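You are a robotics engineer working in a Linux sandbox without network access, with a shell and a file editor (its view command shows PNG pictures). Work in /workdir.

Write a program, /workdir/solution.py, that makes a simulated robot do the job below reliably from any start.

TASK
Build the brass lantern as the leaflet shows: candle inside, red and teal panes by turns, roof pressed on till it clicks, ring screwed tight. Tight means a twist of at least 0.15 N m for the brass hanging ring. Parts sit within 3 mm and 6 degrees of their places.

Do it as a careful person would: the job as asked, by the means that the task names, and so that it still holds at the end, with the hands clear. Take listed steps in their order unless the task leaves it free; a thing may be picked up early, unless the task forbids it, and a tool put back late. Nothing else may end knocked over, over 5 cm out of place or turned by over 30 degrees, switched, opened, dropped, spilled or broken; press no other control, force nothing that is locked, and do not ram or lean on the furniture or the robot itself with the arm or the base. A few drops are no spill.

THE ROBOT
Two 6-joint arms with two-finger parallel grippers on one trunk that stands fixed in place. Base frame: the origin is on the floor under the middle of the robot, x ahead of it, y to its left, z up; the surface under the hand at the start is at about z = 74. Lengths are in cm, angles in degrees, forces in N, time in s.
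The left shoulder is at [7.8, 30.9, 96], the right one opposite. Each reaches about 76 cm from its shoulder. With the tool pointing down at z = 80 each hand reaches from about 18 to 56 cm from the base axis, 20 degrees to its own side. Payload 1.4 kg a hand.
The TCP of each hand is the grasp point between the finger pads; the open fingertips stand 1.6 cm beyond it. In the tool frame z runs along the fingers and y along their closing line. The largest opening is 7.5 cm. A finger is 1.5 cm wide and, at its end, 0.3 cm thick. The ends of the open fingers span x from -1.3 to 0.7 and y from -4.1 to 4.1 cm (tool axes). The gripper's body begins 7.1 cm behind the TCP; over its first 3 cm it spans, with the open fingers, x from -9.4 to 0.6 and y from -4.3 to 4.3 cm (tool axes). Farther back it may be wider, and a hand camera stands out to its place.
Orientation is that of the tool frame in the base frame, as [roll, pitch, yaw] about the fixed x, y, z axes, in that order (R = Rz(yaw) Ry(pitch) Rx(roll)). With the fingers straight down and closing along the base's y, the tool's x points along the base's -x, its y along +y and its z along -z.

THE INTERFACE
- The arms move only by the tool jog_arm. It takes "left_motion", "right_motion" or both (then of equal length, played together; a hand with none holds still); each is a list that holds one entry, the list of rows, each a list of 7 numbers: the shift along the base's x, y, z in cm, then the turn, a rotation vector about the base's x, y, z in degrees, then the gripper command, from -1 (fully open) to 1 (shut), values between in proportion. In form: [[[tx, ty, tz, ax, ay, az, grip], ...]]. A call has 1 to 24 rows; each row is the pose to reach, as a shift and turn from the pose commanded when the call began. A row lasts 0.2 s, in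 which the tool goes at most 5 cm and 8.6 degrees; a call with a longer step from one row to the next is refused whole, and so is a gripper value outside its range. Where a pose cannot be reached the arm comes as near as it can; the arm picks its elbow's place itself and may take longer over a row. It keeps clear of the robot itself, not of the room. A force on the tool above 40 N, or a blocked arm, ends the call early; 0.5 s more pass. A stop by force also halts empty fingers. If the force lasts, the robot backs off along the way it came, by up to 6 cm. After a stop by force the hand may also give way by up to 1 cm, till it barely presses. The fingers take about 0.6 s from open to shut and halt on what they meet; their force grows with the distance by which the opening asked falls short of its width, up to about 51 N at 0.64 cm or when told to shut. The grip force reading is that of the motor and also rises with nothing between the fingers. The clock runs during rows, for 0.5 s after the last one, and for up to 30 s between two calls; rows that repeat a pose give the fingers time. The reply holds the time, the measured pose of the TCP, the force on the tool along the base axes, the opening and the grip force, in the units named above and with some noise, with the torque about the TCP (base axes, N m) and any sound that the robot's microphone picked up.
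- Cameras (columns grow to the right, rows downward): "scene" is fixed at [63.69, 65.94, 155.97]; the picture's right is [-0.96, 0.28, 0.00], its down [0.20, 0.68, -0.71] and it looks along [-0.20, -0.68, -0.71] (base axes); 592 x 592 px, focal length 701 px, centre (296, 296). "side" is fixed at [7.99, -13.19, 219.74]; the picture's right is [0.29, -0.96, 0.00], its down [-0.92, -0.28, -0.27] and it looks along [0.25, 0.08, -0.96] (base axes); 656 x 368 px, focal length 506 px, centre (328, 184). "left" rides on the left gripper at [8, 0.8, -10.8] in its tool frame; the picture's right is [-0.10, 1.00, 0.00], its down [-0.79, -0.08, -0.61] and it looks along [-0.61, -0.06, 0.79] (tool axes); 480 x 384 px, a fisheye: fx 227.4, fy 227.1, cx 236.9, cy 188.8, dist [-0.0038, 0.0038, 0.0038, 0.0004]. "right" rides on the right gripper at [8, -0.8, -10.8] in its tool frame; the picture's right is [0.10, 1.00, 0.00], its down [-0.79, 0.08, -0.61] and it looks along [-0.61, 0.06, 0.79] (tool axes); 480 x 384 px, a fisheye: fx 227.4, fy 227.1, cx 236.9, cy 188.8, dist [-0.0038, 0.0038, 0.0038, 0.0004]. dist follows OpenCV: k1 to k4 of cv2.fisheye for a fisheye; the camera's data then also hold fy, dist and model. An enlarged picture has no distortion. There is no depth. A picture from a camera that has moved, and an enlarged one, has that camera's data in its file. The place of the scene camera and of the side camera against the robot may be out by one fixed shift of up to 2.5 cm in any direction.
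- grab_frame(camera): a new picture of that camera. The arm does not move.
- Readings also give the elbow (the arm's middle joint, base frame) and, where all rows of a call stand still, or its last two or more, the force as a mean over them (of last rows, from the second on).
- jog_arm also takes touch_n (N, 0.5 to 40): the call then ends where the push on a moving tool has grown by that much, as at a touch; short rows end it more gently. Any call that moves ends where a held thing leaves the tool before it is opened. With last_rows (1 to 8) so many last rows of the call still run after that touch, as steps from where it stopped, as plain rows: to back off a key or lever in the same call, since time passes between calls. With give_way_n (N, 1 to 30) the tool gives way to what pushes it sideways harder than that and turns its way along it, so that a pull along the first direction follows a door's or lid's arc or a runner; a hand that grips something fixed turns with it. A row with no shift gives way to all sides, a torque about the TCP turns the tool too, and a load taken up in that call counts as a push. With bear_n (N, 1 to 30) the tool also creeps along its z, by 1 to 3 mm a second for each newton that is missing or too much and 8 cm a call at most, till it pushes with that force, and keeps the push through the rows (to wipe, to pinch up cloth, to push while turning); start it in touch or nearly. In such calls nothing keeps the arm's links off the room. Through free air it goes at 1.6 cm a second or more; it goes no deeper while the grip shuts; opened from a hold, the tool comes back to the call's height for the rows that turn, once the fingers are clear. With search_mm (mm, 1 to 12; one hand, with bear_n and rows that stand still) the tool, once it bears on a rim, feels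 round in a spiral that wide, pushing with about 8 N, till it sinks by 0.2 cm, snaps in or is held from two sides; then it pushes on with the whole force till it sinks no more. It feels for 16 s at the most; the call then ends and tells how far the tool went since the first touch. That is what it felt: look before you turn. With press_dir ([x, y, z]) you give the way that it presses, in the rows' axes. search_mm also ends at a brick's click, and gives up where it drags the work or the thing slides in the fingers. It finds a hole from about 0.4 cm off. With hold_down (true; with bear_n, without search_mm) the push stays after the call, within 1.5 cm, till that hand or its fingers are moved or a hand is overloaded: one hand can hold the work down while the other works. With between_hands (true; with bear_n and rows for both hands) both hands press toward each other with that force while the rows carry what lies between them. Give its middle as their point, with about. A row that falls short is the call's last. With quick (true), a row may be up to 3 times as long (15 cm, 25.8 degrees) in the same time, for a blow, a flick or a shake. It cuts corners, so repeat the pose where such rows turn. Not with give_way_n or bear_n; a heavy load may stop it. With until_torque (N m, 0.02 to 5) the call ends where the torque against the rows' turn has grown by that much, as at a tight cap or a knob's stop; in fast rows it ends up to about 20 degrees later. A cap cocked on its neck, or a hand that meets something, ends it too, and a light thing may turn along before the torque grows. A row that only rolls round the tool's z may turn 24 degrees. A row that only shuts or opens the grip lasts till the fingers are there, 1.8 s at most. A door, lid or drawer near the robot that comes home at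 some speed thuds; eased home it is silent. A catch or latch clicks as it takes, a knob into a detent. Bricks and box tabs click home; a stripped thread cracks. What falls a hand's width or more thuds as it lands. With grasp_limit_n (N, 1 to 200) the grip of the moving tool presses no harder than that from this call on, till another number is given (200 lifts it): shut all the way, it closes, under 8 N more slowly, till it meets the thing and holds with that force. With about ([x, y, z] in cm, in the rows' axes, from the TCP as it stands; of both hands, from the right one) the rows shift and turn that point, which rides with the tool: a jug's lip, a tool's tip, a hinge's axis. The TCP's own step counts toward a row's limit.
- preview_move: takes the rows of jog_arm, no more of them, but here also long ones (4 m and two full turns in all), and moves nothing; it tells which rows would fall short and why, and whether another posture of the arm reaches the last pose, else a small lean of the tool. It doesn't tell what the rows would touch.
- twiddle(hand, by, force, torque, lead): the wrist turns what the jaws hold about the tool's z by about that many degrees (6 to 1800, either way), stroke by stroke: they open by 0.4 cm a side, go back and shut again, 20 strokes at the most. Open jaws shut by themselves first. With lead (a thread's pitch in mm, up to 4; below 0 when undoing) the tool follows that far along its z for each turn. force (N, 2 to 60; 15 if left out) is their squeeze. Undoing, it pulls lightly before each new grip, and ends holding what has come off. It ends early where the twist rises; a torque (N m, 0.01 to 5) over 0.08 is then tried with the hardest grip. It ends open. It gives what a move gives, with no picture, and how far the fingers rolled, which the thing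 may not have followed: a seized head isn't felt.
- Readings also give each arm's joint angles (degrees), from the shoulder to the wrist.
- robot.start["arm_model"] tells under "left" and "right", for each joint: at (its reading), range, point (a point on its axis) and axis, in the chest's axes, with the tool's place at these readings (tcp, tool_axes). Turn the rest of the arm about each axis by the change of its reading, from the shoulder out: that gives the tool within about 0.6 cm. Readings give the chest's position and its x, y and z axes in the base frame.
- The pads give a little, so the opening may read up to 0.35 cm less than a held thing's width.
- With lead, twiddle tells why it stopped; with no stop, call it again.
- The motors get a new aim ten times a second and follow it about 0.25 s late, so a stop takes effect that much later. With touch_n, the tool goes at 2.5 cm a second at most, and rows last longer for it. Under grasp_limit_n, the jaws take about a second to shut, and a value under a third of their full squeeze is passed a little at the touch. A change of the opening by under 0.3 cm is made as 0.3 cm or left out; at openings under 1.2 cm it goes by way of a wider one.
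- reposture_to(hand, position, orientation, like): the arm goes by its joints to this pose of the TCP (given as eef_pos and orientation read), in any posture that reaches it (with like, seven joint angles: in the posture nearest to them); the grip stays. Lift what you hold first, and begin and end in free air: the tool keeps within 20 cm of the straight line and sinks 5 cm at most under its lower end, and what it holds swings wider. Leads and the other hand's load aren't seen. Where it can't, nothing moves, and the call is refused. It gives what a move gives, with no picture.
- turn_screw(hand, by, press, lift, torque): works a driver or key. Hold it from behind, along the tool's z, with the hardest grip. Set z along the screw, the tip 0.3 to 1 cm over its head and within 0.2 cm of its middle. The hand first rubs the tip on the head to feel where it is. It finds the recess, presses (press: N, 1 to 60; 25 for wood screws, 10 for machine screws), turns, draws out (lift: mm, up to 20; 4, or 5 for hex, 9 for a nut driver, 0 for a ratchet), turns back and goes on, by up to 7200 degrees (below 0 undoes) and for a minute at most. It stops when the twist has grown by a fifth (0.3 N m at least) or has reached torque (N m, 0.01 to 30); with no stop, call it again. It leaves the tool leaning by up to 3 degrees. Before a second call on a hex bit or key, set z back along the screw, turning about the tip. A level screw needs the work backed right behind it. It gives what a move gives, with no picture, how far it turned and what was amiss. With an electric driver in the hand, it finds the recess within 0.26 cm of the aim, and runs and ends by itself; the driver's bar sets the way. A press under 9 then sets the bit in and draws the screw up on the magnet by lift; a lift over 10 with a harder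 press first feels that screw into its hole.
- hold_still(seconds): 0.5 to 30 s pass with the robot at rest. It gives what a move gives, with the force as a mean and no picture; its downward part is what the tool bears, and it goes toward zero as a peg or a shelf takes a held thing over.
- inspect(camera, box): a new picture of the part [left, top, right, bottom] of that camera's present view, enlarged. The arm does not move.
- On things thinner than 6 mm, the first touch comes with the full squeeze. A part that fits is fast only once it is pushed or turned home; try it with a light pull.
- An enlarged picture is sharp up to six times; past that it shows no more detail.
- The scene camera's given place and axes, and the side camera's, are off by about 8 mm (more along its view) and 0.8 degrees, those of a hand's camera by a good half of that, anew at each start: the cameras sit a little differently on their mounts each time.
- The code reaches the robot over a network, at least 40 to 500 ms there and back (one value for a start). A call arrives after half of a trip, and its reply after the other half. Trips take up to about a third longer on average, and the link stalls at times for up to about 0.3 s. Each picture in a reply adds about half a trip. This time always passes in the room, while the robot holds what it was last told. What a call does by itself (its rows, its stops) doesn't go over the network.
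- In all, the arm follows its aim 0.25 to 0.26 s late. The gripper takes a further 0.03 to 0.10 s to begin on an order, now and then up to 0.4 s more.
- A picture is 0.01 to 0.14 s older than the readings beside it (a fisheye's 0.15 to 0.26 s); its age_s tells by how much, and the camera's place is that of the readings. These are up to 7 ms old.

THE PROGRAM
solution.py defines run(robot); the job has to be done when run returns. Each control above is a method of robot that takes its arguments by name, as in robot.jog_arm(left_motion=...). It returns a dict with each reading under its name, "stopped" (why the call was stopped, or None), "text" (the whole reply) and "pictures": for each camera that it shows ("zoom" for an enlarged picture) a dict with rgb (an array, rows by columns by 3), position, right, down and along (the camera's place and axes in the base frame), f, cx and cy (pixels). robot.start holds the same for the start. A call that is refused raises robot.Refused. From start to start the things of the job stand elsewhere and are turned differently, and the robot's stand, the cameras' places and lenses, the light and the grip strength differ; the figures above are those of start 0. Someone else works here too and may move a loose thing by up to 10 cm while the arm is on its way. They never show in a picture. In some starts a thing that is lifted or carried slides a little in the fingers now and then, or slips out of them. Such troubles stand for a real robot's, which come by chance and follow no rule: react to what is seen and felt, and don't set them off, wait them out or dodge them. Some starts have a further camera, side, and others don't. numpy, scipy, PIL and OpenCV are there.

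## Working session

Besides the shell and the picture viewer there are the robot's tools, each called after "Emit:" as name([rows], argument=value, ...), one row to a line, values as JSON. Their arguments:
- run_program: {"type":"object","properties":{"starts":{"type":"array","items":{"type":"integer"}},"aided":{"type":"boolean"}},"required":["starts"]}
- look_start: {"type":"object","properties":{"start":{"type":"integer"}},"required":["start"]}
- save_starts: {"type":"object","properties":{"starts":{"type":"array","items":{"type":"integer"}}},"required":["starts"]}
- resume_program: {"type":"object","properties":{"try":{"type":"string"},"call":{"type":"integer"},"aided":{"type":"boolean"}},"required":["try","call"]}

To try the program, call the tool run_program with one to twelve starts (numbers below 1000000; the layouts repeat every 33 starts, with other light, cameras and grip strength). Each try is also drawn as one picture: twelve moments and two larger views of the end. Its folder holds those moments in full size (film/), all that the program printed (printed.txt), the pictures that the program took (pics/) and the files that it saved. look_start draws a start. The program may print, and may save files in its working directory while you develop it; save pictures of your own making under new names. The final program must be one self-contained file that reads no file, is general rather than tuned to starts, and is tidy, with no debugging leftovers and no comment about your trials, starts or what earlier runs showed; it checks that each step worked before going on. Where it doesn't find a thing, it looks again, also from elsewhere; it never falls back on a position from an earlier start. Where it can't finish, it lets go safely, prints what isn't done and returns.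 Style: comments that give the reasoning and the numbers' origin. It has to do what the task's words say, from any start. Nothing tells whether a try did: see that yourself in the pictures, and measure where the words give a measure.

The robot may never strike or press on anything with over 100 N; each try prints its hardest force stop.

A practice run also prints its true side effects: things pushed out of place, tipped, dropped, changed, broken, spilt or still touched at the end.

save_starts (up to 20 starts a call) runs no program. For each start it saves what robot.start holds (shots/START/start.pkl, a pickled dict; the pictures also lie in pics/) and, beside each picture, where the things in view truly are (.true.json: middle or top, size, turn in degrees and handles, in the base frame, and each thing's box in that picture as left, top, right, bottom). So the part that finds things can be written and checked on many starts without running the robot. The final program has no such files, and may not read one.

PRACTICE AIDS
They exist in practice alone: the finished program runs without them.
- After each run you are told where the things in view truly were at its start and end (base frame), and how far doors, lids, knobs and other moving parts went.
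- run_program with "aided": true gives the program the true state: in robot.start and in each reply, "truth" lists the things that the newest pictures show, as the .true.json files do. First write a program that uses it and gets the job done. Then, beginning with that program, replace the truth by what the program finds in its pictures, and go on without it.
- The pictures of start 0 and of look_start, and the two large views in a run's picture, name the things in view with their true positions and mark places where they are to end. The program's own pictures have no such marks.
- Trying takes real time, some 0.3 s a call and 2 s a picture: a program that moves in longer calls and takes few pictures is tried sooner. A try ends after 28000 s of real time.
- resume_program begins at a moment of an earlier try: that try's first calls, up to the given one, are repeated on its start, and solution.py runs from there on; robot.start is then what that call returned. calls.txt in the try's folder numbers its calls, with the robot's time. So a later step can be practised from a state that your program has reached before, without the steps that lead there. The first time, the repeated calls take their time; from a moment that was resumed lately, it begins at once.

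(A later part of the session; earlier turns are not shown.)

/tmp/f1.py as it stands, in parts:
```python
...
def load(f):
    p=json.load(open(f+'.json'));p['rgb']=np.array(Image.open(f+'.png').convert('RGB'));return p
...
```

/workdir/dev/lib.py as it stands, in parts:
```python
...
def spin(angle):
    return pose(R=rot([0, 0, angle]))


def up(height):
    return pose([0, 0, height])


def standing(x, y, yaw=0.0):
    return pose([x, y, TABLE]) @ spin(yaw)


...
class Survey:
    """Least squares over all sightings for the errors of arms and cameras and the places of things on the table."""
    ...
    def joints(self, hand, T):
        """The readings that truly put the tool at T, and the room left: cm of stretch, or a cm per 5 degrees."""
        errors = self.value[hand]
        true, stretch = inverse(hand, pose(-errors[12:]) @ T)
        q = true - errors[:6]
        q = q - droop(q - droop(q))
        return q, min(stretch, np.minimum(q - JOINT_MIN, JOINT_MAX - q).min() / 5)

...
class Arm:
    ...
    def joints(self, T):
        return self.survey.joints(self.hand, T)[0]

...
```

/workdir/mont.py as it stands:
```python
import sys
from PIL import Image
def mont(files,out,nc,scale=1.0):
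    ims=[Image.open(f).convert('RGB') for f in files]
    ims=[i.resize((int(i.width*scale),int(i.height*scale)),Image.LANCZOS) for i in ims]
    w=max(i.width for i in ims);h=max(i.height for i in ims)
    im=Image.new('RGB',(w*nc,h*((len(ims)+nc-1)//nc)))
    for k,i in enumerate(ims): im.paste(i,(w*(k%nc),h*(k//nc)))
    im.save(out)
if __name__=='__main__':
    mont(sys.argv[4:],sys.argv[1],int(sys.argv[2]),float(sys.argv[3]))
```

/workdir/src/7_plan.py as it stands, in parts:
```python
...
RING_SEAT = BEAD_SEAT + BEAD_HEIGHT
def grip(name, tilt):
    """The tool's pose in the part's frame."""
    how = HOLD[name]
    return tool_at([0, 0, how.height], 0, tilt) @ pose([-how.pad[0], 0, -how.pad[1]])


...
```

```bash
cd /workdir && cat src/3_vision.py
```

```text
# ------------------------------------------------------------------------------------------------------ vision

def camera_pose(picture):
    axes = np.c_[picture["right"], picture["down"], picture["along"]]
    return pose(picture["position"], Rotation.from_matrix(axes).as_matrix())


def paints(rgb):
    """How much each white-balanced pixel looks like each paint (0 to 1), by its hue, saturation and brightness."""
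    hsv = cv2.cvtColor(np.ascontiguousarray(rgb, np.float32), cv2.COLOR_RGB2HSV)
    h, s, v = (hsv[..., 0] + 90) % 360 - 90, hsv[..., 1], hsv[..., 2]
    lit = ramp(v, 8, 20)
    glare = 0.2 * ramp(v, 190, 230)  # pales the brass
    return np.stack([ramp(s + glare, 0.35, 0.55) * ramp(h, 15, 26) * ramp(h - 100 * glare, 75, 62) * lit,
                     ramp(s, 0.25, 0.42) * ramp(h, 18, 10) * ramp(h, -45, -28) * lit,
                     ramp(s, 0.12, 0.3) * ramp(h, 80, 120) * ramp(h, 225, 200) * lit,
                     ramp(s, 0.05, 0.11) * ramp(s, 0.42, 0.3) * ramp(h, 10, 22) * ramp(h, 75, 60) * ramp(v, 45, 65),
                     ramp(s, 0.22, 0.35) * ramp(h, 14, 21) * ramp(h, 48, 40) * lit,
                     ramp(s, 0.45, 0.3) * ramp(v, 85, 60),
                     ramp(s, 0.1, 0.24) * ramp(h, 20, 10) * ramp(h, -45, -28) * lit], -1)


def sample(image, where):
    where = where.astype(np.float32)
    return cv2.remap(image, where[..., 0], where[..., 1], cv2.INTER_LINEAR, borderMode=cv2.BORDER_REPLICATE)


def hidden(points, triangles):
    """Which points (camera coordinates) lie more than 0.6 mm behind one of the triangles."""
    corners = triangles.transpose(0, 2, 1)
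    solve = inv(corners[np.abs(np.linalg.det(corners)) > 1e-7]).astype(np.float32)
    limit = (1 + 0.06 / norm(points, axis=1)).astype(np.float32)
    behind = np.zeros(len(points), bool)
    for i in range(0, len(solve), 128):
        a, b, c = (solve[i:i + 128, j] @ points.T.astype(np.float32) for j in range(3))
        behind |= ((np.minimum(np.minimum(a, b), c) >= 0) & (a + b + c > limit)).any(0)
    return behind


class View:
    """A picture, and the fitting of shapes to it. Poses are in the camera's frame."""

    def __init__(self, camera, picture, white):
        self.camera, self.rgb, self.read_pose = camera, picture["rgb"], camera_pose(picture)
        self.focal = np.array([picture["f"], picture.get("fy", picture["f"])])
        self.centre = np.array([picture["cx"], picture["cy"]]) - 0.5
        self.lens = [*picture["dist"][::-1], 1] if picture.get("model") == "fisheye" else None
        self.size = np.array(self.rgb.shape[1::-1])
        image = self.rgb.astype(np.float32) / np.float32(white)
        self.soft = cv2.GaussianBlur(image, (0, 0), 0.9)
        self.level = cv2.GaussianBlur(image.mean(2), (0, 0), 6) + 25
        self.gradients = [cv2.Scharr(self.soft, -1, 1, 0) / 32, cv2.Scharr(self.soft, -1, 0, 1) / 32]
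        self.paints = paints(self.soft)
        self.blockers = np.zeros((0, 3, 3))

    def pixels(self, points):
        if self.lens is None:
            return points[..., :2] / np.maximum(points[..., 2:], 1e-3) * self.focal + self.centre
        t = np.arctan2(norm(points[..., :2], axis=-1, keepdims=True), points[..., 2:])
        return unit(points[..., :2]) * t * np.polyval(self.lens, t * t) * self.focal + self.centre

    def rays(self, pixels):
        """For pictures without distortion."""
        x = (pixels - self.centre) / self.focal
        return unit(np.concatenate([x, np.ones_like(x[..., :1])], -1))

    def shows(self, pixels, margin=3):
        return ((pixels > margin) & (pixels < self.size - 1 - margin)).all(-1)

    def paint_at(self, pixels, paint):
        at = np.clip(np.rint(pixels), 0, self.size - 1).astype(int)
        return self.paints[at[..., 1], at[..., 0], paint]

    def outline(self, shape, T, step, creases=False):
        """Points every step pixels along the edges that should show; outer ones have the background beside them."""
        facing = np.einsum("ejk,ek->ej", shape.normals, unit(inv(T)[:3, 3] - shape.ends.mean(1)))
        rim = facing[:, 0] * facing[:, 1] < 0
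        sharp = (facing.min(1) > 0) & ((shape.normals[:, 0] * shape.normals[:, 1]).sum(1) < 0.85)
        edge = np.flatnonzero(rim | (sharp & creases))
        ends = unit(apply(T, shape.ends[edge]))
        lengths = norm(ends[:, 0] - ends[:, 1], axis=1) * self.focal[0] / step
        marks = np.r_[0, np.cumsum(lengths)]
        at = np.arange(0.5, marks[-1])
        i = np.searchsorted(marks, at) - 1
        t, edge = ((at - marks[i]) / lengths[i])[:, None], edge[i]
        points = shape.ends[edge, 0] * (1 - t) + shape.ends[edge, 1] * t
        seen, own = apply(T, points), apply(T, shape.triangles)
        pixels = self.pixels(seen)
        keep = self.shows(pixels) & (seen[:, 2] > 1)
        keep[keep] = ~hidden(seen[keep], own)
        whole = keep.sum() + 0.6 * (~self.shows(pixels)).sum()
        keep[keep] = ~hidden(seen[keep], self.blockers)
        points, pixels, edge = points[keep], pixels[keep], edge[keep]

        def direction(v):
            return self.pixels(apply(T, points + 0.01 * unit(v))) - pixels

        normals = unit(direction(shape.ends[edge, 1] - shape.ends[edge, 0]))[:, ::-1] * [1, -1]
        outward = direction((shape.normals[edge] * np.abs(facing[edge, ::-1, None])).sum(1))
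        normals[(outward * normals).sum(1) < 0] *= -1
        outer = rim[edge]
        outer[outer] = ~hidden(self.rays(pixels[outer] + 2.5 * normals[outer]) * 1000, own)
        return SimpleNamespace(points=points, pixels=pixels, normals=normals, outer=outer, paint=shape.paint[edge],
                               visible=len(points) / max(whole, 1), scale=self.focal[0] / norm(seen, axis=1).mean())

    def edges_near(self, line, reach):
        """Along each point's normal: where the picture has edges, and how much each looks like the one sought."""
        def strength(g):
            grey = g.mean(-1, keepdims=True)
            return np.sqrt(grey[..., 0] ** 2 + ((g - grey) ** 2).sum(-1))

        t = np.arange(-reach - 1, reach + 2)
        n = line.normals[:, None]
        along = n[..., ::-1] * [1, -1]
        at = line.pixels[:, None] + n * t[:, None]
        gx, gy = (sum(sample(g, at + k * along) for k in (-2, 0, 2)) / 3 for g in self.gradients)
        across = strength(gx * n[..., :1] + gy * n[..., 1:])
        aslant = strength(gx * along[..., :1] + gy * along[..., 1:])[:, 1:-1]
        a, b, c, at = across[:, :-2], across[:, 1:-1], across[:, 2:], at[:, 1:-1]
        peak = (b > a) & (b >= c) & self.shows(at, 1)
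        where = t[1:-1] + np.where(peak, 0.5 * (a - c) / np.minimum(a - 2 * b + c, -1e-6), 0)
        contrast = (b / sample(self.level, at) / 0.012) ** 3  # grain stays under 1.2 % a pixel
        weight = peak * contrast / (1 + contrast) * ramp(aslant / (b + 1e-6), 0.7, 0.3)
        # Glossy rims mirror the table, so the paint is also looked for up to 3 mm farther in.
        beyond, near, *deep = (self.paint_at(at + k * n, line.paint[:, None]) for k in (3, -3, -7, -0.3 * line.scale))
        border = (0.06 + 0.94 * np.maximum(near, 0.6 * np.maximum(*deep))) * (1 - 0.8 * beyond)
        return where, weight * np.where(line.outer[:, None], border, 0.25)

    def refine(self, shape, T, spread, blurs, prior=None):
        """Pulls the shape onto the edges, with ever less blur (pixels). spread says how far off prior may be.

        Gives the pose, its information matrix, the share of the outline in view and how much of that found an edge.
        """
        prior = T if prior is None else prior
        stiffness = np.diag(1 / np.square(spread))
        for blur in blurs:
            line = self.outline(shape, T, 7 if blur > 1 else 5, creases=blur <= 2)
            if line.outer.sum() < 12:
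                return SimpleNamespace(T=T, info=np.zeros((6, 6)), visible=0.0, quality=0.0, score=0.0)
            where, weight = self.edges_near(line, int(3 * blur + 2))
            for _ in range(5):
                now, *moved = (((self.pixels(apply(T, line.points + d)) - line.pixels) * line.normals).sum(1)
                               for d in np.r_[np.zeros((1, 3)), np.eye(3) * 1e-3])
                slope = (np.array(moved) - now).T * 1e3
                J = np.c_[slope, np.radians(np.cross(line.points, slope))]
                gap = where - now[:, None]
                pull = weight * np.exp(-0.5 * (gap / blur) ** 2)
                total = pull.sum(1) + 1e-9
                trust = total / (total + 0.08)
                W = trust / (2 * blur) ** 2  # neighbouring points err together, hence twice the blur
                info = J.T @ (J * W[:, None])
                push = J.T @ (W * (pull * gap).sum(1) / total) + stiffness @ offset(T, prior)
                T = nudge(T, np.linalg.solve(info + stiffness, push))
        return SimpleNamespace(T=T, info=info, visible=line.visible, quality=trust[line.outer].mean(),
                               score=(trust.mean() + trust[line.outer].mean()) / 2)

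    def slide(self, shape, T, reach):
        """Shifts the outline by up to reach pixels to where it best encloses its paint. Gives score and pose."""
        line = self.outline(shape, T, 7)
        if line.outer.sum() < 8:
            return 0.0, T
        pixels, normals, paint = (a[line.outer] for a in (line.pixels, line.normals, line.paint))
        steps = 4 * np.arange(-(reach // 4), reach // 4 + 1)
        shifts = np.stack(np.meshgrid(steps, steps), -1).reshape(-1, 1, 2)
        score = (self.paint_at(pixels - 4 * normals + shifts, paint)
                 - 0.8 * self.paint_at(pixels + 4 * normals + shifts, paint)).mean(1)
        middle = pixels.mean(0)
        turn = np.cross(self.rays(middle), self.rays(middle + shifts[score.argmax(), 0]))
        return score.max(), pose(R=rot(np.degrees(turn))) @ T

    def fit(self, shape, guesses, spread, reach):
        """The best fit from rough poses that may be reach (cm) off. Much blur catches more, but can lead astray."""
        blurs = (14, 9, 6, 4, 2, 1.4, 1, 0.7)
        reach = int(min(90, reach * self.focal[0] / norm(guesses[0][:3, 3])))
        slid = sorted((self.slide(shape, T, reach) for T in guesses), key=lambda s: -s[0])
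        fits = [self.refine(shape, T, spread, blurs[1:]) for _, T in slid[:3]]
        if len(guesses) == 1:
            fits += [self.refine(shape, guesses[0], spread, blurs[first:]) for first in (0, 4)]
        return max(fits, key=lambda fit: fit.score)


def zoom_box(picture, points):
    """The box to ask of a camera so that the enlargement shows points (camera coordinates), or None."""
    size = np.array(picture["rgb"].shape[1::-1])
    focal, centre, fisheye = picture["f"], np.array([picture["cx"], picture["cy"]]), picture.get("model") == "fisheye"

    def to_pixels(x):
        r = norm(x, axis=-1, keepdims=True)
        return unit(x) * (np.arctan(r) if fisheye else r) * focal + centre

    def to_plane(pixels):
        r = norm(pixels - centre, axis=-1, keepdims=True) / focal
        return unit(pixels - centre) * (np.tan(np.minimum(r, 1.3)) if fisheye else r)

    points = points[points[:, 2] > 0.45 * norm(points, axis=1)]
    flat = points[:, :2] / points[:, 2:]
    flat = flat[((to_pixels(flat) > 0) & (to_pixels(flat) < size)).all(1)]
    if len(flat) < 8:
        return None
    low, high = flat.min(0), flat.max(0)
    side = max((high - low).max(), size.max() / focal / 12)
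    middle, half = to_pixels((low + high) / 2), 20.0
    # An enlargement is the square round the box's corners on the undistorted plane.
    for _ in range(12):
        box = np.clip([middle - half, middle + half], 0, size)
        corners = to_plane(np.array(list(itertools.product(*box.T))))
        middle = np.clip(middle + to_pixels((low + high) / 2) - to_pixels((corners.min(0) + corners.max(0)) / 2), 0, size)
        half *= np.sqrt(side / np.ptp(corners, axis=0).max())
    return np.rint(box).astype(int).ravel().tolist()


def table_tint(colours):
    """The commonest tint among colours, of which most are the grey table's: the camera's colour cast."""
    colours = colours[(colours.min(1) > 45) & (colours.max(1) < 245)].astype(float)
    if len(colours) < 30:
        return np.array([1.09, 1.0, 0.86])  # warm room light
    tints = np.log(colours[:, [0, 2]] / colours[:, 1:2])
    tint = np.array([0.1, -0.15])
    for width in (0.15, 0.1, 0.05, 0.03, 0.03):
        weight = np.exp(-0.5 * ((tints - tint) ** 2).sum(1) / width ** 2) + 1e-30
        tint = weight @ tints / weight.sum()
    return np.exp([tint[0], 0, tint[1]])


def arc(radius, z, span, count=12):
    a = np.radians(np.linspace(-span, span, count))
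    return np.c_[radius * np.cos(a), radius * np.sin(a), np.full(count, z)]


def lattice(xs, ys, zs):
    return np.array(list(itertools.product(xs, ys, zs)), float)


# Rough looks for wide pictures: a thing's paint, points on it and points just beside it (x toward the camera).
ROUGH = {
    "frame": (BRASS, np.r_[arc(6.2, FLOOR, 165), arc(3, FLOOR, 150, 6)], arc(10.2, 0, 100)),
    "roof": (BRASS, np.r_[arc(6.2, 1.2, 165), arc(2.5, 5, 150, 6)], arc(9.6, 0.5, 130)),
    "candle": (WAX, lattice([1.3], [-1.4, 0, 1.4], [1.2, 3, 4.5, 6.2]),
               np.r_[lattice([0], [-3.2, 3.2], [1, 3, 5, 6.5]), arc(3.4, 0, 40, 3), [[-3.2, 0, 7.5]]]),
    "bead": (RED, arc(1.1, 1.5, 160, 9), np.r_[arc(2.7, 0.6, 90, 6), arc(-2.6, 2.2, 60, 4)]),
    "ring": (BRASS, np.r_[arc(0.6, 0.9, 150, 6), [[0, 0, 4.7], [0, 0, 1.7]]],
             np.r_[arc(2.4, 0.3, 90, 6), lattice([0], [-2.7, 2.7], [3.2, 4.7]), [[-1.5, 0, 6]]]),
    "rack": (WOOD, np.r_[arc(3.5, 0.8, 160, 9), arc(6.5, 0.8, 165)], arc(15, 0, 170, 18)),
}


def likely_places(view, C, name):
    """The spots on the table that look most like the thing in a wide picture taken from C, as (score, xy)."""
    paint, on, beside = ROUGH[name]
    large = name in ("frame", "roof", "rack")
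    step = 1.2 if large else 0.6
    spots = lattice(np.arange(16, 84, step), np.arange(-70, 62, step), [TABLE])  # all that the arms can reach
    toward = unit((C[:3, 3] - spots) * [1, 1, 0])
    axes = np.stack([toward, np.cross([0, 0, 1], toward), np.broadcast_to([0, 0, 1.0], toward.shape)], 1)

    def share(points, unseen):
        pixels = view.pixels(apply(inv(C), spots[:, None] + points @ axes))
        likeness = view.paint_at(pixels, paint)
        if name == "rack":
            likeness = 0.8 * likeness + view.paint_at(pixels, RED) + view.paint_at(pixels, TEAL)
        return np.where(view.shows(pixels), likeness, unseen).mean(1)

    score = share(on, 0) - share(beside, 0.5)
    score[score > 0.2] *= ~hidden(apply(inv(C), spots[score > 0.2] + on.mean(0) * [0, 0, 1]), view.blockers)
    places = []
    while len(places) < 6 and score.max() > 0.25:
        near = norm(spots - spots[score.argmax()], axis=1) < (10 if large else 4)
        places.append((score.max(), spots[near & (score > score.max() - 0.05)].mean(0)[:2]))
        score[near] = 0
    return places
```

```bash
cd /workdir && for s in 12 1 13 0; do echo "#### $s"; grep -E "TROUBLE|UNCONFIRMED|stroke|press|rest|short|goal|=====|real|!!" runs/014_start$s/log.txt | cut -c1-220; done
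```

```text
#### 12
[68 58s] ===== candle
[68 58s] short [0.   7.55 0.   7.08 0.   5.87 0.   0.   0.   0.  ]
[68 58s] goal [37.  -1.5] 44.54 [0.   0.   0.   0.64 0.   0.   0.   0.   0.   0.  ]
[86 90s] short [0. 0. 0. 0. 0. 0. 0. 0. 0. 0.]
[113 127s] ===== red pane
[113 127s] short [0.]
[140 166s] ===== red pane
[140 166s] short [0.]
[166 200s] ===== red pane
[166 200s] short [0.]
[195 236s] ===== teal pane
[195 236s] short [0.]
[224 272s] ===== teal pane
[224 272s] short [0.]
[250 307s] ===== teal pane
[250 307s] short [0.]
[276 342s] ===== roof
[276 342s] short [0.]
[298 372s]  rest [-0.01 -0.01  0.09] 0.75
[300 375s] press right 10.0
[305 380s]  press 12 [ 0.16  0.    0.19 -0.16  0.1   0.2 ] [-1.2 -1.   9.5]
[306 382s]  press 20 [ 0.18 -0.    0.32 -0.18  0.4   0.1 ] [ 0.  -1.1 17.8]
[307 383s] !! jog_arm ['heard: snap']
[307 383s]  press 24 [ 0.13  0.09  0.48 -0.2   0.5  -0.  ] [ 1.3 -1.3 21.7]
[313 389s] ===== bead
[337 421s] ===== ring
[362 460s]  rest [-0.01  0.03  0.35] 0.29
[370 481s] stroke right 35.0 69.39 90 3.57 [-0.03  0.06  0.03] [0.5 0.3 1. ] [  0.04   0.1    0.01   0.64   0.17 -89.51]
[377 496s] stroke right 35.0 69.85 90 0.59 [ 0.13 -0.13  0.05] [-1.  -0.8 -0.4] [ -0.11  -0.01  -0.    -0.16   0.29 -89.7 ]
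[384 510s] stroke right 35.0 70.14 90 3.57 [0.01 0.02 0.06] [-0.9 -0.8  0. ] [ -0.06  -0.06  -0.02  -0.5   -0.1  -89.64]
[391 526s] stroke right 35.0 70.6 90 0.59 [-0.19  0.23  0.02] [-0.4  0.   1.5] [  0.16   0.08   0.01   0.45  -0.47 -89.22]
[398 541s] stroke right 35.0 71.27 90 3.57 [-0.2  -0.08  0.09] [ 0.3  0.2 -0.1] [  0.09   0.05  -0.     0.74   0.   -89.13]
[404 553s] !! jog_arm ['stopped in row 18 (right hand): the torque grew by the amount asked; the commanded pose is now the measured one']
[404 553s] stroke right 35.0 71.95 90 0.59 [-0.08  0.37 -0.02] [ 0.2 -1.  -1.6] [ -0.06   0.2    0.04  -0.24   0.54 -63.51]
[428 582s] TROUBLE the ring isn't on the lantern
[428 582s] real 902.38 cpu 42.91
#### 1
[58 56s] ===== candle
[58 56s] short [ 1.4  11.86  0.    2.55  0.   10.67  3.03  4.5   2.92  9.35]
[58 56s] goal [44.5 -1.5] 50.71 [0. 0. 0. 0. 0. 0. 0. 0. 0. 0.]
[76 90s] short [0. 0. 0. 0. 0. 0. 0. 0. 0. 0.]
[101 125s] ===== red pane
[101 125s] short [0.]
[131 165s] ===== red pane
[131 165s] short [0.]
[159 201s] ===== red pane
[159 201s] short [0.]
[184 237s] ===== teal pane
[184 237s] short [0.]
[214 274s] ===== teal pane
[214 274s] short [0.]
[243 310s] ===== teal pane
[243 310s] short [0.]
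[270 346s] ===== roof
[270 346s] short [0.]
[293 380s]  rest [0.02 0.03 0.08] 0.44
[295 383s] press right 19.0
[300 388s]  press 12 [ 0.11 -0.09  0.12 -0.06  0.4   0.1 ] [-1.4 -1.3 10.1]
[301 390s] !! jog_arm ['heard: snap']
[301 390s]  press 20 [ 0.25 -0.09  0.29 -0.01  0.6  -0.09] [-3.5 -1.8 16.8]
[307 395s] ===== bead
[332 428s] ===== ring
[337 437s] TROUBLE the ring isn't where it was
[344 446s] ===== ring
[349 457s] TROUBLE the ring isn't where it was
[356 466s] ===== ring
[361 477s] TROUBLE the ring isn't where it was
[368 486s] ===== ring
[373 497s] TROUBLE the ring isn't where it was
[373 497s] real 668.63 cpu 41.78
#### 13
[65 62s] ===== candle
[65 62s] short [0.   4.94 0.   6.47 0.   0.94 0.   0.4  0.4  0.4 ]
[65 62s] goal [35.5  9. ] 54.55 [0.   0.   0.   0.94 0.25 0.   0.   0.   0.   0.  ]
[83 95s] short [0.   0.   0.   0.   0.43 0.   0.   0.   0.   0.  ]
[112 134s] ===== red pane
[112 134s] short [0.]
[140 175s] ===== red pane
[140 175s] short [0.]
[166 212s] ===== red pane
[166 212s] short [0.]
[199 255s] ===== teal pane
[199 255s] short [0.48]
[226 290s] ===== teal pane
[226 290s] short [0.]
[253 328s] ===== teal pane
[253 328s] short [0.]
[279 365s] ===== roof
[279 365s] short [0.]
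[288 379s] !! preview_move ['right hand would fall short: row 11, 12, 13, 14, 15 (row 11: the arm would meet the other arm; short by 2.5 cm and 2.0 degrees; no clear posture reaches the last pose from here)']
[289 379s] !! preview_move ['right hand would fall short: row 15, 16, 17, 18, 19, 20 (row 15: the arm would meet the other arm; short by 0.8 cm and 1.0 degrees; no clear posture reaches the last pose from here)']
[290 379s] !! preview_move ['right hand would fall short: row 10, 11, 12, 13, 14, 15, 16, 17, 18, 19, 20, 21, 22 (row 10: the arm would meet the other arm; short by 0.9 cm and 1.0 degrees; no clear posture reaches the la
[291 379s] !! preview_move ['right hand would fall short: row 5, 6, 7, 8, 9, 10, 11, 12 (row 5: the arm would meet the other arm; short by 2.2 cm and 2.0 degrees; no clear posture reaches the last pose from here)']
[292 379s] !! preview_move ['right hand would fall short: row 9, 10, 11, 12 (row 9: the arm would meet the other arm; short by 1.2 cm and 1.0 degrees; no clear posture reaches the last pose from here)']
[293 379s] !! preview_move ['right hand would fall short: row 9, 10, 11, 12 (row 9: the arm would meet the other arm; short by 0.7 cm and 1.0 degrees; no clear posture reaches the last pose from here)']
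[294 379s] !! preview_move ['right hand would fall short: row 7, 8, 9, 10, 11, 12, 13 (row 7: the arm would meet the other arm; short by 3.9 cm and 3.0 degrees; no clear posture reaches the last pose from here)']
[295 379s] !! preview_move ['right hand would fall short: row 11, 12, 13 (row 11: the arm would meet the other arm; short by 4.3 cm and 4.0 degrees; no clear posture reaches the last pose from here)']
[296 379s] !! preview_move ['right hand would fall short: row 8, 9, 10, 11, 12, 13, 14 (row 8: the arm would meet the other arm; short by 2.4 cm and 2.0 degrees; no clear posture reaches the last pose from here)']
[297 379s] !! preview_move ['right hand would fall short: row 8, 9, 10, 11, 12, 13, 14 (row 8: the arm would meet the other arm; short by 3.0 cm and 2.0 degrees; no clear posture reaches the last pose from here)']
[298 379s] !! preview_move ['right hand would fall short: row 7, 8, 9, 10, 11, 12, 13, 14 (row 7: the arm would meet the other arm; short by 0.5 cm and 0.0 degrees; no clear posture reaches the last pose from here)']
[299 379s] !! preview_move ['right hand would fall short: row 10, 11, 12, 13, 14 (row 10: the arm would meet the other arm; short by 0.9 cm and 0.0 degrees; no clear posture reaches the last pose from here)']
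[299 379s] TROUBLE the right arm has no clear way
[307 390s] ===== roof
[322 407s]  rest [0.01 0.02 0.09] 0.48
[324 411s] press right 16.0
[329 416s]  press 12 [ 0.15  0.02  0.21 -0.09  0.4  -0.  ] [ 0.6  0.4 11.2]
[330 418s]  press 20 [ 0.27  0.17  0.33 -0.14  0.6  -0.2 ] [ 2.   2.8 19.5]
[331 420s] !! jog_arm ['heard: snap']
[331 420s]  press 24 [ 0.41 -0.05  0.53 -0.18  1.   -0.  ] [-2.1 -0.6 21.9]
[337 426s] ===== bead
[342 434s] TROUBLE the bead isn't where it was
[356 438s] ===== bead
[377 472s] ===== ring
[398 500s]  rest [-0.01  0.    0.36] 0.25
[406 515s] !! jog_arm ['stopped in row 3 (right hand): the torque grew by the amount asked; the commanded pose is now the measured one']
[406 515s] stroke right 45.0 67.25 90 3.57 [ 0.08 -0.02 -0.04] [-1.3 -1.9 -1.5] [-0.09  0.2  -0.03  0.07  0.05 -0.75]
[423 539s] !! jog_arm ['stopped in row 11 (left hand): the torque grew by the amount asked; the commanded pose is now the measured one']
[423 539s] stroke left 35.0 62.99 90 0.6 [ 0.15 -0.15 -0.02] [-1.9  0.9  0. ] [ -0.11  -0.01  -0.04   0.03  -0.01 -30.79]
[442 563s] !! jog_arm ['stopped in row 3 (left hand): the torque grew by the amount asked; the commanded pose is now the measured one']
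[442 563s] stroke left 35.0 12.67 90 0.6 [-0.07 -0.14 -0.04] [0.  0.1 0.1] [-0.01  0.08 -0.    0.31 -0.1  -2.92]
[461 591s] stroke left 35.0 -4.21 70 0.6 [-0.03  0.13  0.  ] [-0.8  0.7  0. ] [ -0.03  -0.01  -0.07  -0.04   0.3  -68.58]
[465 596s] !! preview_move ['right hand would fall short: row 18 (row 18: the arm would meet the other arm; short by 1.3 cm and 1.0 degrees; no clear posture reaches the last pose from here; it does with the tool turned 
[466 596s] !! preview_move ['right hand would fall short: row 13 (row 13: the arm would meet the other arm; short by 2.9 cm and 0.0 degrees; no clear posture reaches the last pose from here; it does with the tool turned 
[467 596s] !! preview_move ['right hand would fall short: row 13 (row 13: the arm would meet the other arm; short by 1.3 cm and 1.0 degrees; no clear posture reaches the last pose from here; it does with the tool turned 
[468 596s] !! preview_move ['right hand would fall short: row 13 (row 13: the arm would meet the other arm; short by 1.2 cm and 1.0 degrees; no clear posture reaches the last pose from here; it does with the tool turned 
[469 596s] !! preview_move ['right hand would fall short: row 14 (row 14: the arm would meet the other arm; short by 3.2 cm and 0.0 degrees; no clear posture reaches the last pose from here; it does with the tool turned 
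[470 596s] !! preview_move ['right hand would fall short: row 16 (row 16: the arm would meet the other arm; short by 3.0 cm and 0.0 degrees; no clear posture reaches the last pose from here; it does with the tool turned 
[471 596s] !! preview_move ['right hand would fall short: row 17 (row 17: the arm would meet the other arm; short by 3.0 cm and 0.0 degrees; no clear posture reaches the last pose from here; it does with the tool turned 
[472 596s] !! preview_move ['right hand would fall short: row 18 (row 18: the arm would meet the other arm; short by 3.5 cm and 0.0 degrees; no clear posture reaches the last pose from here; it does with the tool turned 
[473 596s] !! preview_move ['right hand would fall short: row 19 (row 19: the arm would meet the other arm; short by 3.2 cm and 0.0 degrees; no clear posture reaches the last pose from here; it does with the tool turned 
[474 596s] !! preview_move ['right hand would fall short: row 15 (row 15: the arm would meet the other arm; short by 2.8 cm and 0.0 degrees; no clear posture reaches the last pose from here; it does with the tool turned 
[475 596s] !! preview_move ['right hand would fall short: row 17, 18 (row 17: the arm would meet the other arm; short by 0.7 cm and 0.0 degrees; no clear posture reaches the last pose from here; it does with the tool tur
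[476 596s] !! preview_move ['right hand would fall short: row 19 (row 19: the arm would meet the other arm; short by 2.7 cm and 0.0 degrees; no clear posture reaches the last pose from here; it does with the tool turned 
[476 596s] TROUBLE the right arm has no clear way
[476 596s] real 933.96 cpu 48.21
#### 0
[60 48s] ===== candle
[60 48s] short [ 0.92  4.36  7.85 15.99  6.94 24.24 16.29  0.98  2.91  2.78]
[60 48s] goal [44.5 -7.5] 45.75 [0.   0.   0.08 0.   0.   2.63 2.71 0.   0.   0.  ]
[79 84s] short [0.   0.   0.   0.   0.   2.07 1.98 0.   0.   0.  ]
[79 84s] goal [44.5 -7.5] 45.75 [0.   0.   0.08 0.   0.   2.64 2.71 0.   0.   0.  ]
[98 111s] short [0.   0.   0.   0.   0.   1.8  1.92 0.   0.   0.  ]
[98 111s] goal [44.5 -7.5] 45.75 [0.   0.   0.06 0.   0.   2.64 2.71 0.   0.   0.  ]
[114 134s] short [0.   0.   0.   0.   0.   1.76 1.92 0.   0.   0.  ]
[114 134s] goal [44.5 -7.5] 45.75 [0.   0.   0.06 0.   0.   2.64 2.7  0.   0.   0.  ]
[158 196s] ===== red pane
[158 196s] short [0.]
[189 238s] ===== red pane
[189 238s] short [0.]
[221 278s] ===== red pane
[221 278s] short [0.]
[253 318s] ===== teal pane
[253 318s] short [0.]
[281 351s] ===== teal pane
[281 351s] short [1.54]
[281 351s] goal [44.5 -7.5] 105.75 [0. 0. 0. 0. 0.]
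[304 389s] short [0.]
[339 433s] ===== teal pane
[339 433s] short [4.51]
[339 433s] goal [42.58 -7.94] 103.95 [0. 0. 0. 0.]
[359 466s] short [0.]
[389 506s] ===== roof
[389 506s] short [0.]
[395 516s] TROUBLE the roof isn't where it was
[413 526s] ===== roof
[413 526s] short [0.]
[437 562s]  rest [ 0.02 -0.04  0.06] 0.39
[439 565s] press right 10.0
[444 571s]  press 12 [ 0.07 -0.03  0.17 -0.    0.2  -0.  ] [ 1.2 -0.2 12.1]
[445 573s]  press 20 [ 0.13 -0.03  0.29  0.01  0.3   0.1 ] [ 0.7  0.3 19.6]
[446 574s] !! jog_arm ['heard: snap']
[446 574s]  press 24 [ 0.2  -0.01  0.44 -0.01  0.7  -0.  ] [ 1.   0.5 21.3]
[452 580s] ===== bead
[477 613s] ===== ring
[481 619s] TROUBLE the ring isn't where it was
[488 628s] ===== ring
[493 638s] TROUBLE the ring isn't where it was
[500 647s] ===== ring
[505 657s] TROUBLE the ring isn't where it was
[505 657s] real 897.78 cpu 53.72
```

```bash
cd /workdir && awk -F'[[ ]' '$2>=360' runs/014_start12/log.txt | cut -c1-220; echo; awk -F'[[ ]' '$2>=398 && $2<=464' runs/014_start13/log.txt | cut -c1-220
```

```text
[360 460s]    locate right ring 0.81 0.75 [-0.03 -0.01  0.02  0.07  0.11  0.1 ]
[361 460s]    locate left ring 0.86 0.61 [ 0.01 -0.05 -0.09  0.19 -0.17 -0.18]
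[361 460s]    locate left frame 0.72 0.09 [ 0.11  0.18  0.01  0.4  -0.02  0.1 ]
[361 460s]   gauge left [-0.1  -0.04 -0.1  -0.17 -0.02 -0.28] [0.09 0.12 0.09]
[362 460s]    locate right ring 0.8 0.74 [ 0.02 -0.   -0.01 -0.12  0.04 -0.18]
[362 460s]    locate right frame 0.74 0.15 [ 0.14  0.25  0.1   0.51 -0.17  0.16]
[362 460s]   gauge right [-0.07 -0.04 -0.11 -0.55  0.38 -0.34] [0.06 0.03 0.04]
[362 460s]  rest [-0.01  0.03  0.35] 0.29
[367 470s]    locate right ring 0.8 1.0 [-0.01 -0.12 -0.03  0.11 -0.02 -0.88]
[370 481s] stroke right 35.0 69.39 90 3.57 [-0.03  0.06  0.03] [0.5 0.3 1. ] [  0.04   0.1    0.01   0.64   0.17 -89.51]
[374 486s]    locate right ring 0.82 1.0 [ 0.09 -0.07  0.01 -0.13  0.37 -0.5 ]
[377 496s] stroke right 35.0 69.85 90 0.59 [ 0.13 -0.13  0.05] [-1.  -0.8 -0.4] [ -0.11  -0.01  -0.    -0.16   0.29 -89.7 ]
[381 501s]    locate right ring 0.78 1.0 [-0.03  0.09 -0.08 -0.11  0.01  0.85]
[384 510s] stroke right 35.0 70.14 90 3.57 [0.01 0.02 0.06] [-0.9 -0.8  0. ] [ -0.06  -0.06  -0.02  -0.5   -0.1  -89.64]
[388 516s]    locate right ring 0.81 1.0 [-0.14  0.07  0.05  0.29 -0.31  0.9 ]
[391 526s] stroke right 35.0 70.6 90 0.59 [-0.19  0.23  0.02] [-0.4  0.   1.5] [  0.16   0.08   0.01   0.45  -0.47 -89.22]
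[395 531s]    locate right ring 0.79 1.0 [ 0.06 -0.08 -0.11  0.16  0.01  0.89]
[398 541s] stroke right 35.0 71.27 90 3.57 [-0.2  -0.08  0.09] [ 0.3  0.2 -0.1] [  0.09   0.05  -0.     0.74   0.   -89.13]
[402 546s]    locate right ring 0.76 1.0 [-0.07 -0.16  0.01 -0.37  0.29  1.01]
[404 553s] !! jog_arm ['stopped in row 18 (right hand): the torque grew by the amount asked; the commanded pose is now the measured one']
[404 553s] stroke right 35.0 71.95 90 0.59 [-0.08  0.37 -0.02] [ 0.2 -1.  -1.6] [ -0.06   0.2    0.04  -0.24   0.54 -63.51]
[405 554s]  tighten 1 [ 0.24 -0.12  0.05] [ 0.6 -0.6  2.2] 0.59 [-0.01 -0.05 -0.02  0.04 -0.1  -0.6 ] 0.05
[406 556s]  tighten 2 [ 0.25 -0.07  0.06] [ 0.6 -1.5  0.2] 0.59 [ 0.   -0.05 -0.05  0.03 -0.21 -2.04] 0.05
[407 557s]  tighten 3 [ 0.31 -0.32  0.02] [-0.9 -0.9  0.2] 0.59 [ 0.01 -0.04 -0.08 -0.13 -0.3  -3.66] 0.05
[408 559s]  tighten 4 [ 0.17 -0.14  0.04] [ 0.2 -0.4  5. ] 0.59 [ 0.03 -0.04 -0.1  -0.15 -0.4  -4.9 ] 0.05
[409 560s]  tighten 5 [0.   0.13 0.05] [1.1 0.  5. ] 0.59 [ 0.04 -0.05 -0.11 -0.14 -0.4  -6.74] 0.05
[410 561s]  tighten 6 [ 0.19 -0.02  0.08] [-0.3 -0.7  4.8] 0.59 [ 0.05 -0.06 -0.13 -0.08 -0.49 -8.04] 0.05
[411 563s]  tighten 7 [ 0.29 -0.22  0.04] [-1.  -0.1  5. ] 0.59 [ 0.04 -0.06 -0.16 -0.16 -0.48 -9.72] 0.05
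[412 564s]  tighten 8 [0.08 0.03 0.04] [ 0.3 -0.4  7.7] 0.59 [  0.05  -0.08  -0.19  -0.07  -0.47 -11.42] 0.05
[413 565s]  tighten 9 [0.   0.09 0.04] [-0.1  0.7  6.7] 0.59 [  0.06  -0.06  -0.19  -0.08  -0.46 -12.86] 0.05
[414 567s]  tighten 10 [-0.03  0.19  0.07] [ 2.5 -0.7  7.1] 0.59 [  0.05  -0.06  -0.2   -0.1   -0.44 -14.1 ] 0.05
[417 569s]   seen left frame q 0.83 miss 1.81 [37.49 -1.51 45.83] [ 0.09  0.29 -0.17]
[418 569s]    locate left ring 0.79 0.31 [ 0.05 -0.11 -0.02  0.03  0.03 94.96]
[418 569s] ring [ 0.05 -0.11 -0.02  0.03  0.03 94.96] 140.79
[425 579s]   seen right frame q 0.77 miss 4.71 [37.49 -1.53 45.82] [ 0.09  0.27 -0.18]
[428 582s]    locate left ring 0.39 1.0 [-0.05  0.03  0.04 -0.18 -0.34 -0.49]
[428 582s] TROUBLE the ring isn't on the lantern
[428 582s] Traceback (most recent call last):
<run_path>.Trouble: the ring isn't on the lantern
[428 582s] real 902.38 cpu 42.91

[398 500s]    locate right ring 0.79 0.67 [ 0.01  0.   -0.   -0.16 -0.02 -0.19]
[398 500s]    locate right frame 0.79 0.15 [ 0.28  0.2   0.17  0.41 -0.26  0.11]
[398 500s]   gauge right [-0.18  0.02 -0.17 -0.45  0.36 -0.3 ] [0.06 0.03 0.04]
[398 500s]  rest [-0.01  0.    0.36] 0.25
[403 511s]    locate right ring 0.76 1.0 [-0.   -0.03 -0.16 -0.06 -0.36  0.04]
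[406 515s] !! jog_arm ['stopped in row 3 (right hand): the torque grew by the amount asked; the commanded pose is now the measured one']
[406 515s] stroke right 45.0 67.25 90 3.57 [ 0.08 -0.02 -0.04] [-1.3 -1.9 -1.5] [-0.09  0.2  -0.03  0.07  0.05 -0.75]
[409 517s]   seen left frame q 0.83 miss 1.84 [35.81  9.45 55.3 ] [-0.09 -0.05  0.3 ]
[410 517s]    locate left ring 0.88 1.0 [ -0.01  -0.04   0.12  -0.21  -0.67 152.99]
[410 517s] ring [ -0.01  -0.04   0.12  -0.21  -0.67 152.99] -151.71
[417 528s]   seen right frame q 0.72 miss 0.94 [35.99  9.31 55.03] [ 0.09 -0.19  0.03]
[420 532s]    locate left ring 0.88 1.0 [ 0.01  0.12  0.22  0.26 -0.34 -0.2 ]
[423 539s] !! jog_arm ['stopped in row 11 (left hand): the torque grew by the amount asked; the commanded pose is now the measured one']
[423 539s] stroke left 35.0 62.99 90 0.6 [ 0.15 -0.15 -0.02] [-1.9  0.9  0. ] [ -0.11  -0.01  -0.04   0.03  -0.01 -30.79]
[424 540s]  tighten 1 [-0.09 -0.07  0.03] [-0.8  0.8  3.4] 0.6 [-0.02 -0.04 -0.01 -0.1  -0.02 -0.84] 0.1
[425 542s]  tighten 2 [-0.05 -0.09  0.05] [0.7 0.  0.7] 0.6 [ 0.   -0.05 -0.03 -0.2  -0.05 -2.27] 0.1
[426 543s]  tighten 3 [-0.08 -0.1   0.01] [-1.9 -0.8  4.5] 0.6 [ 0.03 -0.04 -0.02 -0.22 -0.08 -3.75] 0.1
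[427 545s]  tighten 4 [-0.06 -0.1   0.06] [-0.5  0.3  2.5] 0.6 [ 0.06 -0.04 -0.03 -0.25 -0.12 -5.34] 0.1
[428 546s]  tighten 5 [-0.01  0.04  0.05] [-0.1  0.   5.5] 0.6 [ 0.06 -0.04 -0.07 -0.18 -0.06 -6.79] 0.1
[429 548s]  tighten 6 [-0.11 -0.04  0.02] [ 0.1 -0.3  5.9] 0.6 [ 0.08 -0.03 -0.07 -0.28 -0.08 -8.32] 0.1
[430 549s]  tighten 7 [-0.07 -0.13  0.03] [-0.2 -0.2  5.3] 0.6 [ 0.07 -0.04 -0.11 -0.24 -0.22 -9.67] 0.1
[431 550s]  tighten 8 [-0.1   0.01  0.02] [-0.8  0.6  8.7] 0.6 [  0.09  -0.04  -0.12  -0.34  -0.25 -11.1 ] 0.1
[432 552s]  tighten 9 [-0.23 -0.22  0.08] [-0.6 -0.1  7.1] 0.6 [  0.08  -0.03  -0.12  -0.37  -0.28 -12.79] 0.1
[433 553s]  tighten 10 [-0.28 -0.24  0.08] [-2.   0.1  8. ] 0.6 [  0.08  -0.03  -0.12  -0.39  -0.31 -14.18] 0.1
[436 555s]   seen right frame q 0.78 miss 1.06 [35.96  9.32 55.07] [ 0.06 -0.18  0.07]
[437 555s]    locate right ring 0.71 0.58 [ -0.1   -0.05   0.28   0.06  -0.39 103.03]
[437 555s] ring [ -0.1   -0.05   0.28   0.06  -0.39 103.03] 158.1
[439 557s]    locate left ring 0.86 1.0 [ 0.08 -0.15 -0.01  0.19 -0.12  4.31]
[442 563s] !! jog_arm ['stopped in row 3 (left hand): the torque grew by the amount asked; the commanded pose is now the measured one']
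[442 563s] stroke left 35.0 12.67 90 0.6 [-0.07 -0.14 -0.04] [0.  0.1 0.1] [-0.01  0.08 -0.    0.31 -0.1  -2.92]
[443 564s]  tighten 1 [-0.12 -0.07  0.08] [-0.3 -0.6  0.4] 0.6 [ 0.02 -0.   -0.03 -0.09 -0.02 -0.64] 0.1
[444 566s]  tighten 2 [-0.16  0.14  0.  ] [-1.   1.1  3.4] 0.6 [ 0.03 -0.03 -0.04 -0.17  0.04 -1.98] 0.1
[445 567s]  tighten 3 [-0.05 -0.09  0.03] [-0.4 -0.7  3. ] 0.6 [ 0.03 -0.08 -0.06 -0.03 -0.11 -3.49] 0.1
[446 568s]  tighten 4 [0.1  0.19 0.01] [ 1.7 -2.   4.1] 0.6 [ 0.05 -0.08 -0.04  0.06  0.02 -5.14] 0.1
[447 570s]  tighten 5 [ 0.   -0.06  0.07] [-0.6  0.5  3.3] 0.6 [ 0.06 -0.06 -0.07  0.03 -0.13 -6.94] 0.1
[448 571s]  tighten 6 [-0.12  0.17  0.04] [0.4 0.7 6.1] 0.6 [ 0.06  0.01 -0.1  -0.13 -0.05 -8.12] 0.1
[449 573s]  tighten 7 [-0.09 -0.09  0.05] [ 0.2 -1.4  5.2] 0.6 [ 0.08 -0.08 -0.12  0.01 -0.23 -9.84] 0.1
[450 574s]  tighten 8 [-0.17  0.    0.02] [ 0.4 -0.1  7.6] 0.6 [  0.1   -0.05  -0.13  -0.16  -0.24 -10.92] 0.1
[451 576s]  tighten 9 [-0.09  0.04  0.03] [-0.2 -1.4  6.7] 0.6 [  0.1   -0.05  -0.13   0.01  -0.21 -12.44] 0.1
[452 577s]  tighten 10 [-0.15  0.15  0.06] [ 0.8 -0.4  6.9] 0.6 [  0.1   -0.04  -0.13  -0.15  -0.14 -13.92] 0.1
[455 580s]   seen right frame q 0.77 miss 1.11 [35.95  9.32 55.08] [ 0.05 -0.18  0.08]
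[456 580s]    locate right ring 0.73 0.89 [ 0.02  0.02  0.22 -0.14 -0.09 86.05]
[456 580s] ring [ 0.02  0.02  0.22 -0.14 -0.09 86.05] 141.13
[458 582s]    locate left ring 0.82 1.0 [ 0.05  0.05  0.07  0.03 -0.24 -1.31]
[461 591s] stroke left 35.0 -4.21 70 0.6 [-0.03  0.13  0.  ] [-0.8  0.7  0. ] [ -0.03  -0.01  -0.07  -0.04   0.3  -68.58]
```

```bash
cd /workdir && cat src/[1-8]*.py > dev/lib.py && cat >> dev/lib.py <<'E'
def dbg(*a): pass
E
cat > /tmp/rng.py <<'E'
import sys; sys.path.insert(0,'/workdir/dev')
from lib import *
import pickle
J,S,A=pickle.load(open('/workdir/runs/014_start12/snap/400.pkl','rb'))
s=Survey(S['mounts'])
for d in range(30,60,2):
    row=[]
    for tilt in (0,10,15,20,25,30,35,45,55,65):
        P=standing(6+d*np.cos(.7),-30+d*np.sin(.7),np.degrees(.7))@up(RING_SEAT+.2); G=grip('ring',tilt)
        ok=[a for a in range(-130,131,2) if s.joints('right',P@spin(a)@G)[1]>0.8]
        row.append('%4d..%3d%s'%(min(ok),max(ok),' ' if len(ok)==(max(ok)-min(ok))//2+1 else '*') if ok else '     -    ')
    print(d,*row)
E
python3 /tmp/rng.py
```

```text
30 -120..120  -114..114  -112..112  -104..104   -98.. 98   -94.. 94   -90.. 90   -84.. 84   -78.. 78   -74.. 74 
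32 -120..120  -114..114  -110..110  -102..102   -96.. 96   -92.. 92   -90.. 90   -84.. 84   -80.. 80   -74.. 74 
34 -120..120  -114..114  -106..106   -98.. 98   -94.. 94   -90.. 90   -88.. 88   -84.. 84   -80.. 80   -76.. 76 
36 -118..118  -112..112  -100..100   -94.. 94   -92.. 92   -88.. 88   -86.. 86   -84.. 84   -80.. 80   -76.. 76 
38 -118..118* -100..100   -94.. 94   -90.. 90   -88.. 88   -86.. 86   -84.. 84   -82.. 82   -80.. 80   -76.. 76 
40 -118..118*  -86.. 86   -86.. 86   -86.. 86   -84.. 84   -84.. 84   -82.. 82   -80.. 80   -78.. 78   -76.. 76 
42      -      -68.. 68   -76.. 76   -78.. 78   -80.. 80   -80.. 80   -80.. 80   -80.. 80   -78.. 78   -76.. 76 
44      -      -36.. 36   -64.. 64   -72.. 72   -74.. 74   -76.. 76   -78.. 78   -78.. 78   -76.. 76   -76.. 76 
46      -          -      -48.. 48   -62.. 62   -68.. 68   -72.. 72   -74.. 74   -76.. 76   -76.. 76   -74.. 74 
48      -          -          -      -50.. 50   -60.. 60   -66.. 66   -70.. 70   -72.. 72   -74.. 74   -74.. 74 
50      -          -          -       -8..  8   -46.. 46   -58.. 58   -64.. 64   -70.. 70   -72.. 72   -72.. 72 
52      -          -          -          -      -18.. 18   -44.. 44   -54.. 54   -64.. 64   -68.. 68   -70.. 70 
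54      -          -          -          -          -      -24.. 24   -42.. 42   -56.. 56   -64.. 64   -68.. 68 
56      -          -          -          -          -          -      -26.. 26   -48.. 48   -58.. 58   -64.. 64 
58      -          -          -          -          -          -          -      -40.. 40   -52.. 52   -60.. 60 
```

```bash
cd /workdir && python3 mont.py /tmp/m.png 4 0.5 runs/014_start12/fit/0402.jpg runs/014_start12/fit/0418.jpg runs/014_start12/fit/0428.jpg runs/014_start1/fit/0337.jpg runs/014_start13/fit/0342.jpg runs/014_start0/fit/0395.jpg runs/014_start0/fit/0481.jpg runs/014_start13/fit/0420.jpg; awk -F'[[ ]' '$2>=337 && $2<=362' runs/014_start13/log.txt | cut -c1-200;  awk -F'[[ ]' '$2>=389 && $2<=420' runs/014_start0/log.txt | cut -c1-200
```

```text
[337 426s]    locate left roof 0.83 0.96 [ 0.1   0.06 -0.12  0.2  -0.25  0.12]
[337 426s] ===== bead
[337 426s] grip right 30.0 -66.06
[342 434s]    locate right bead 0.06 1.0 [ 0.47 -0.41  0.6  -0.93 -2.13 -1.31]
[342 434s] TROUBLE the bead isn't where it was
[345 438s]   seen scene frame q 0.9 miss 3.94 [35.81  9.45 55.3 ] [-0.09 -0.05  0.3 ]
[346 438s]   seen scene rack q 0.91 miss 2.11 [35.3  33.26  0.78] [ 0.   -0.24 -0.22]
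[347 438s]   FALSE sight scene bead
[348 438s]   FALSE sight right bead
[349 438s]   FALSE sight left bead
[350 438s]   FALSE sight side bead
[350 438s] > find bead
[355 438s]   seen scene bead q 0.82 miss 2.51 [ 39.7  -20.13  -0.66] [-0.2  -0.33 -0.  ]
[356 438s]   seen scene ring q 0.89 miss 0.78 [ 34.36 -27.73  34.47] [-0.24 -0.33  0.47]
[356 438s] ===== bead
[356 438s] grip right 30.0 -1.94
[359 446s]    locate right bead 0.78 1.0 [-0.14  0.16 -0.05 -0.4   0.87  0.  ]
[362 453s] shut 3.15 [ 0.15  0.03 -0.01  0.14  0.19  0.21]
[389 506s]    locate right teal pane 0.93 0.23 [-0.01 -0.   -0.04 -0.08 -0.02  0.04]
[389 506s] ===== roof
[389 506s] short [0.]
[389 506s] grip right 25.0 -17.9
[395 516s]    locate right roof 0.09 1.0 [ 1.6   1.3   0.68  0.82 -2.16 -0.2 ]
[395 516s] TROUBLE the roof isn't where it was
[400 526s]   seen scene frame q 0.9 miss 0.67 [ 41.82  -8.19 101.85] [ 0.22 -0.19 -0.15]
[401 526s]   FALSE sight scene roof
[402 526s]   FALSE sight right roof
[403 526s]   FALSE sight left roof
[404 526s]   FALSE sight side roof
[404 526s] > find roof
[409 526s]   seen right roof q 0.88 miss 1.89 [ 63.66 -43.85  29.19] [ 0.16 -0.05  0.19]
[410 526s]   seen scene rack q 0.9 miss 2.61 [ 51.84  15.77 -21.49] [ 0.14 -0.33 -0.49]
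[411 526s]   FALSE sight scene bead
[412 526s]   seen right bead q 0.79 miss 3.89 [ 33.99 -15.46  -2.43] [ 0.09 -0.26  0.  ]
[413 526s]   seen scene ring q 0.89 miss 0.45 [ 41.96 -42.67 102.72] [ 0.16 -0.17 -0.28]
[413 526s] ===== roof
[413 526s] short [0.]
[413 526s] grip right 35.0 -17.31
[418 540s]    locate right roof 0.85 0.92 [ 0.13 -0.73 -0.01 -0.68 -0.16 -0.53]
```

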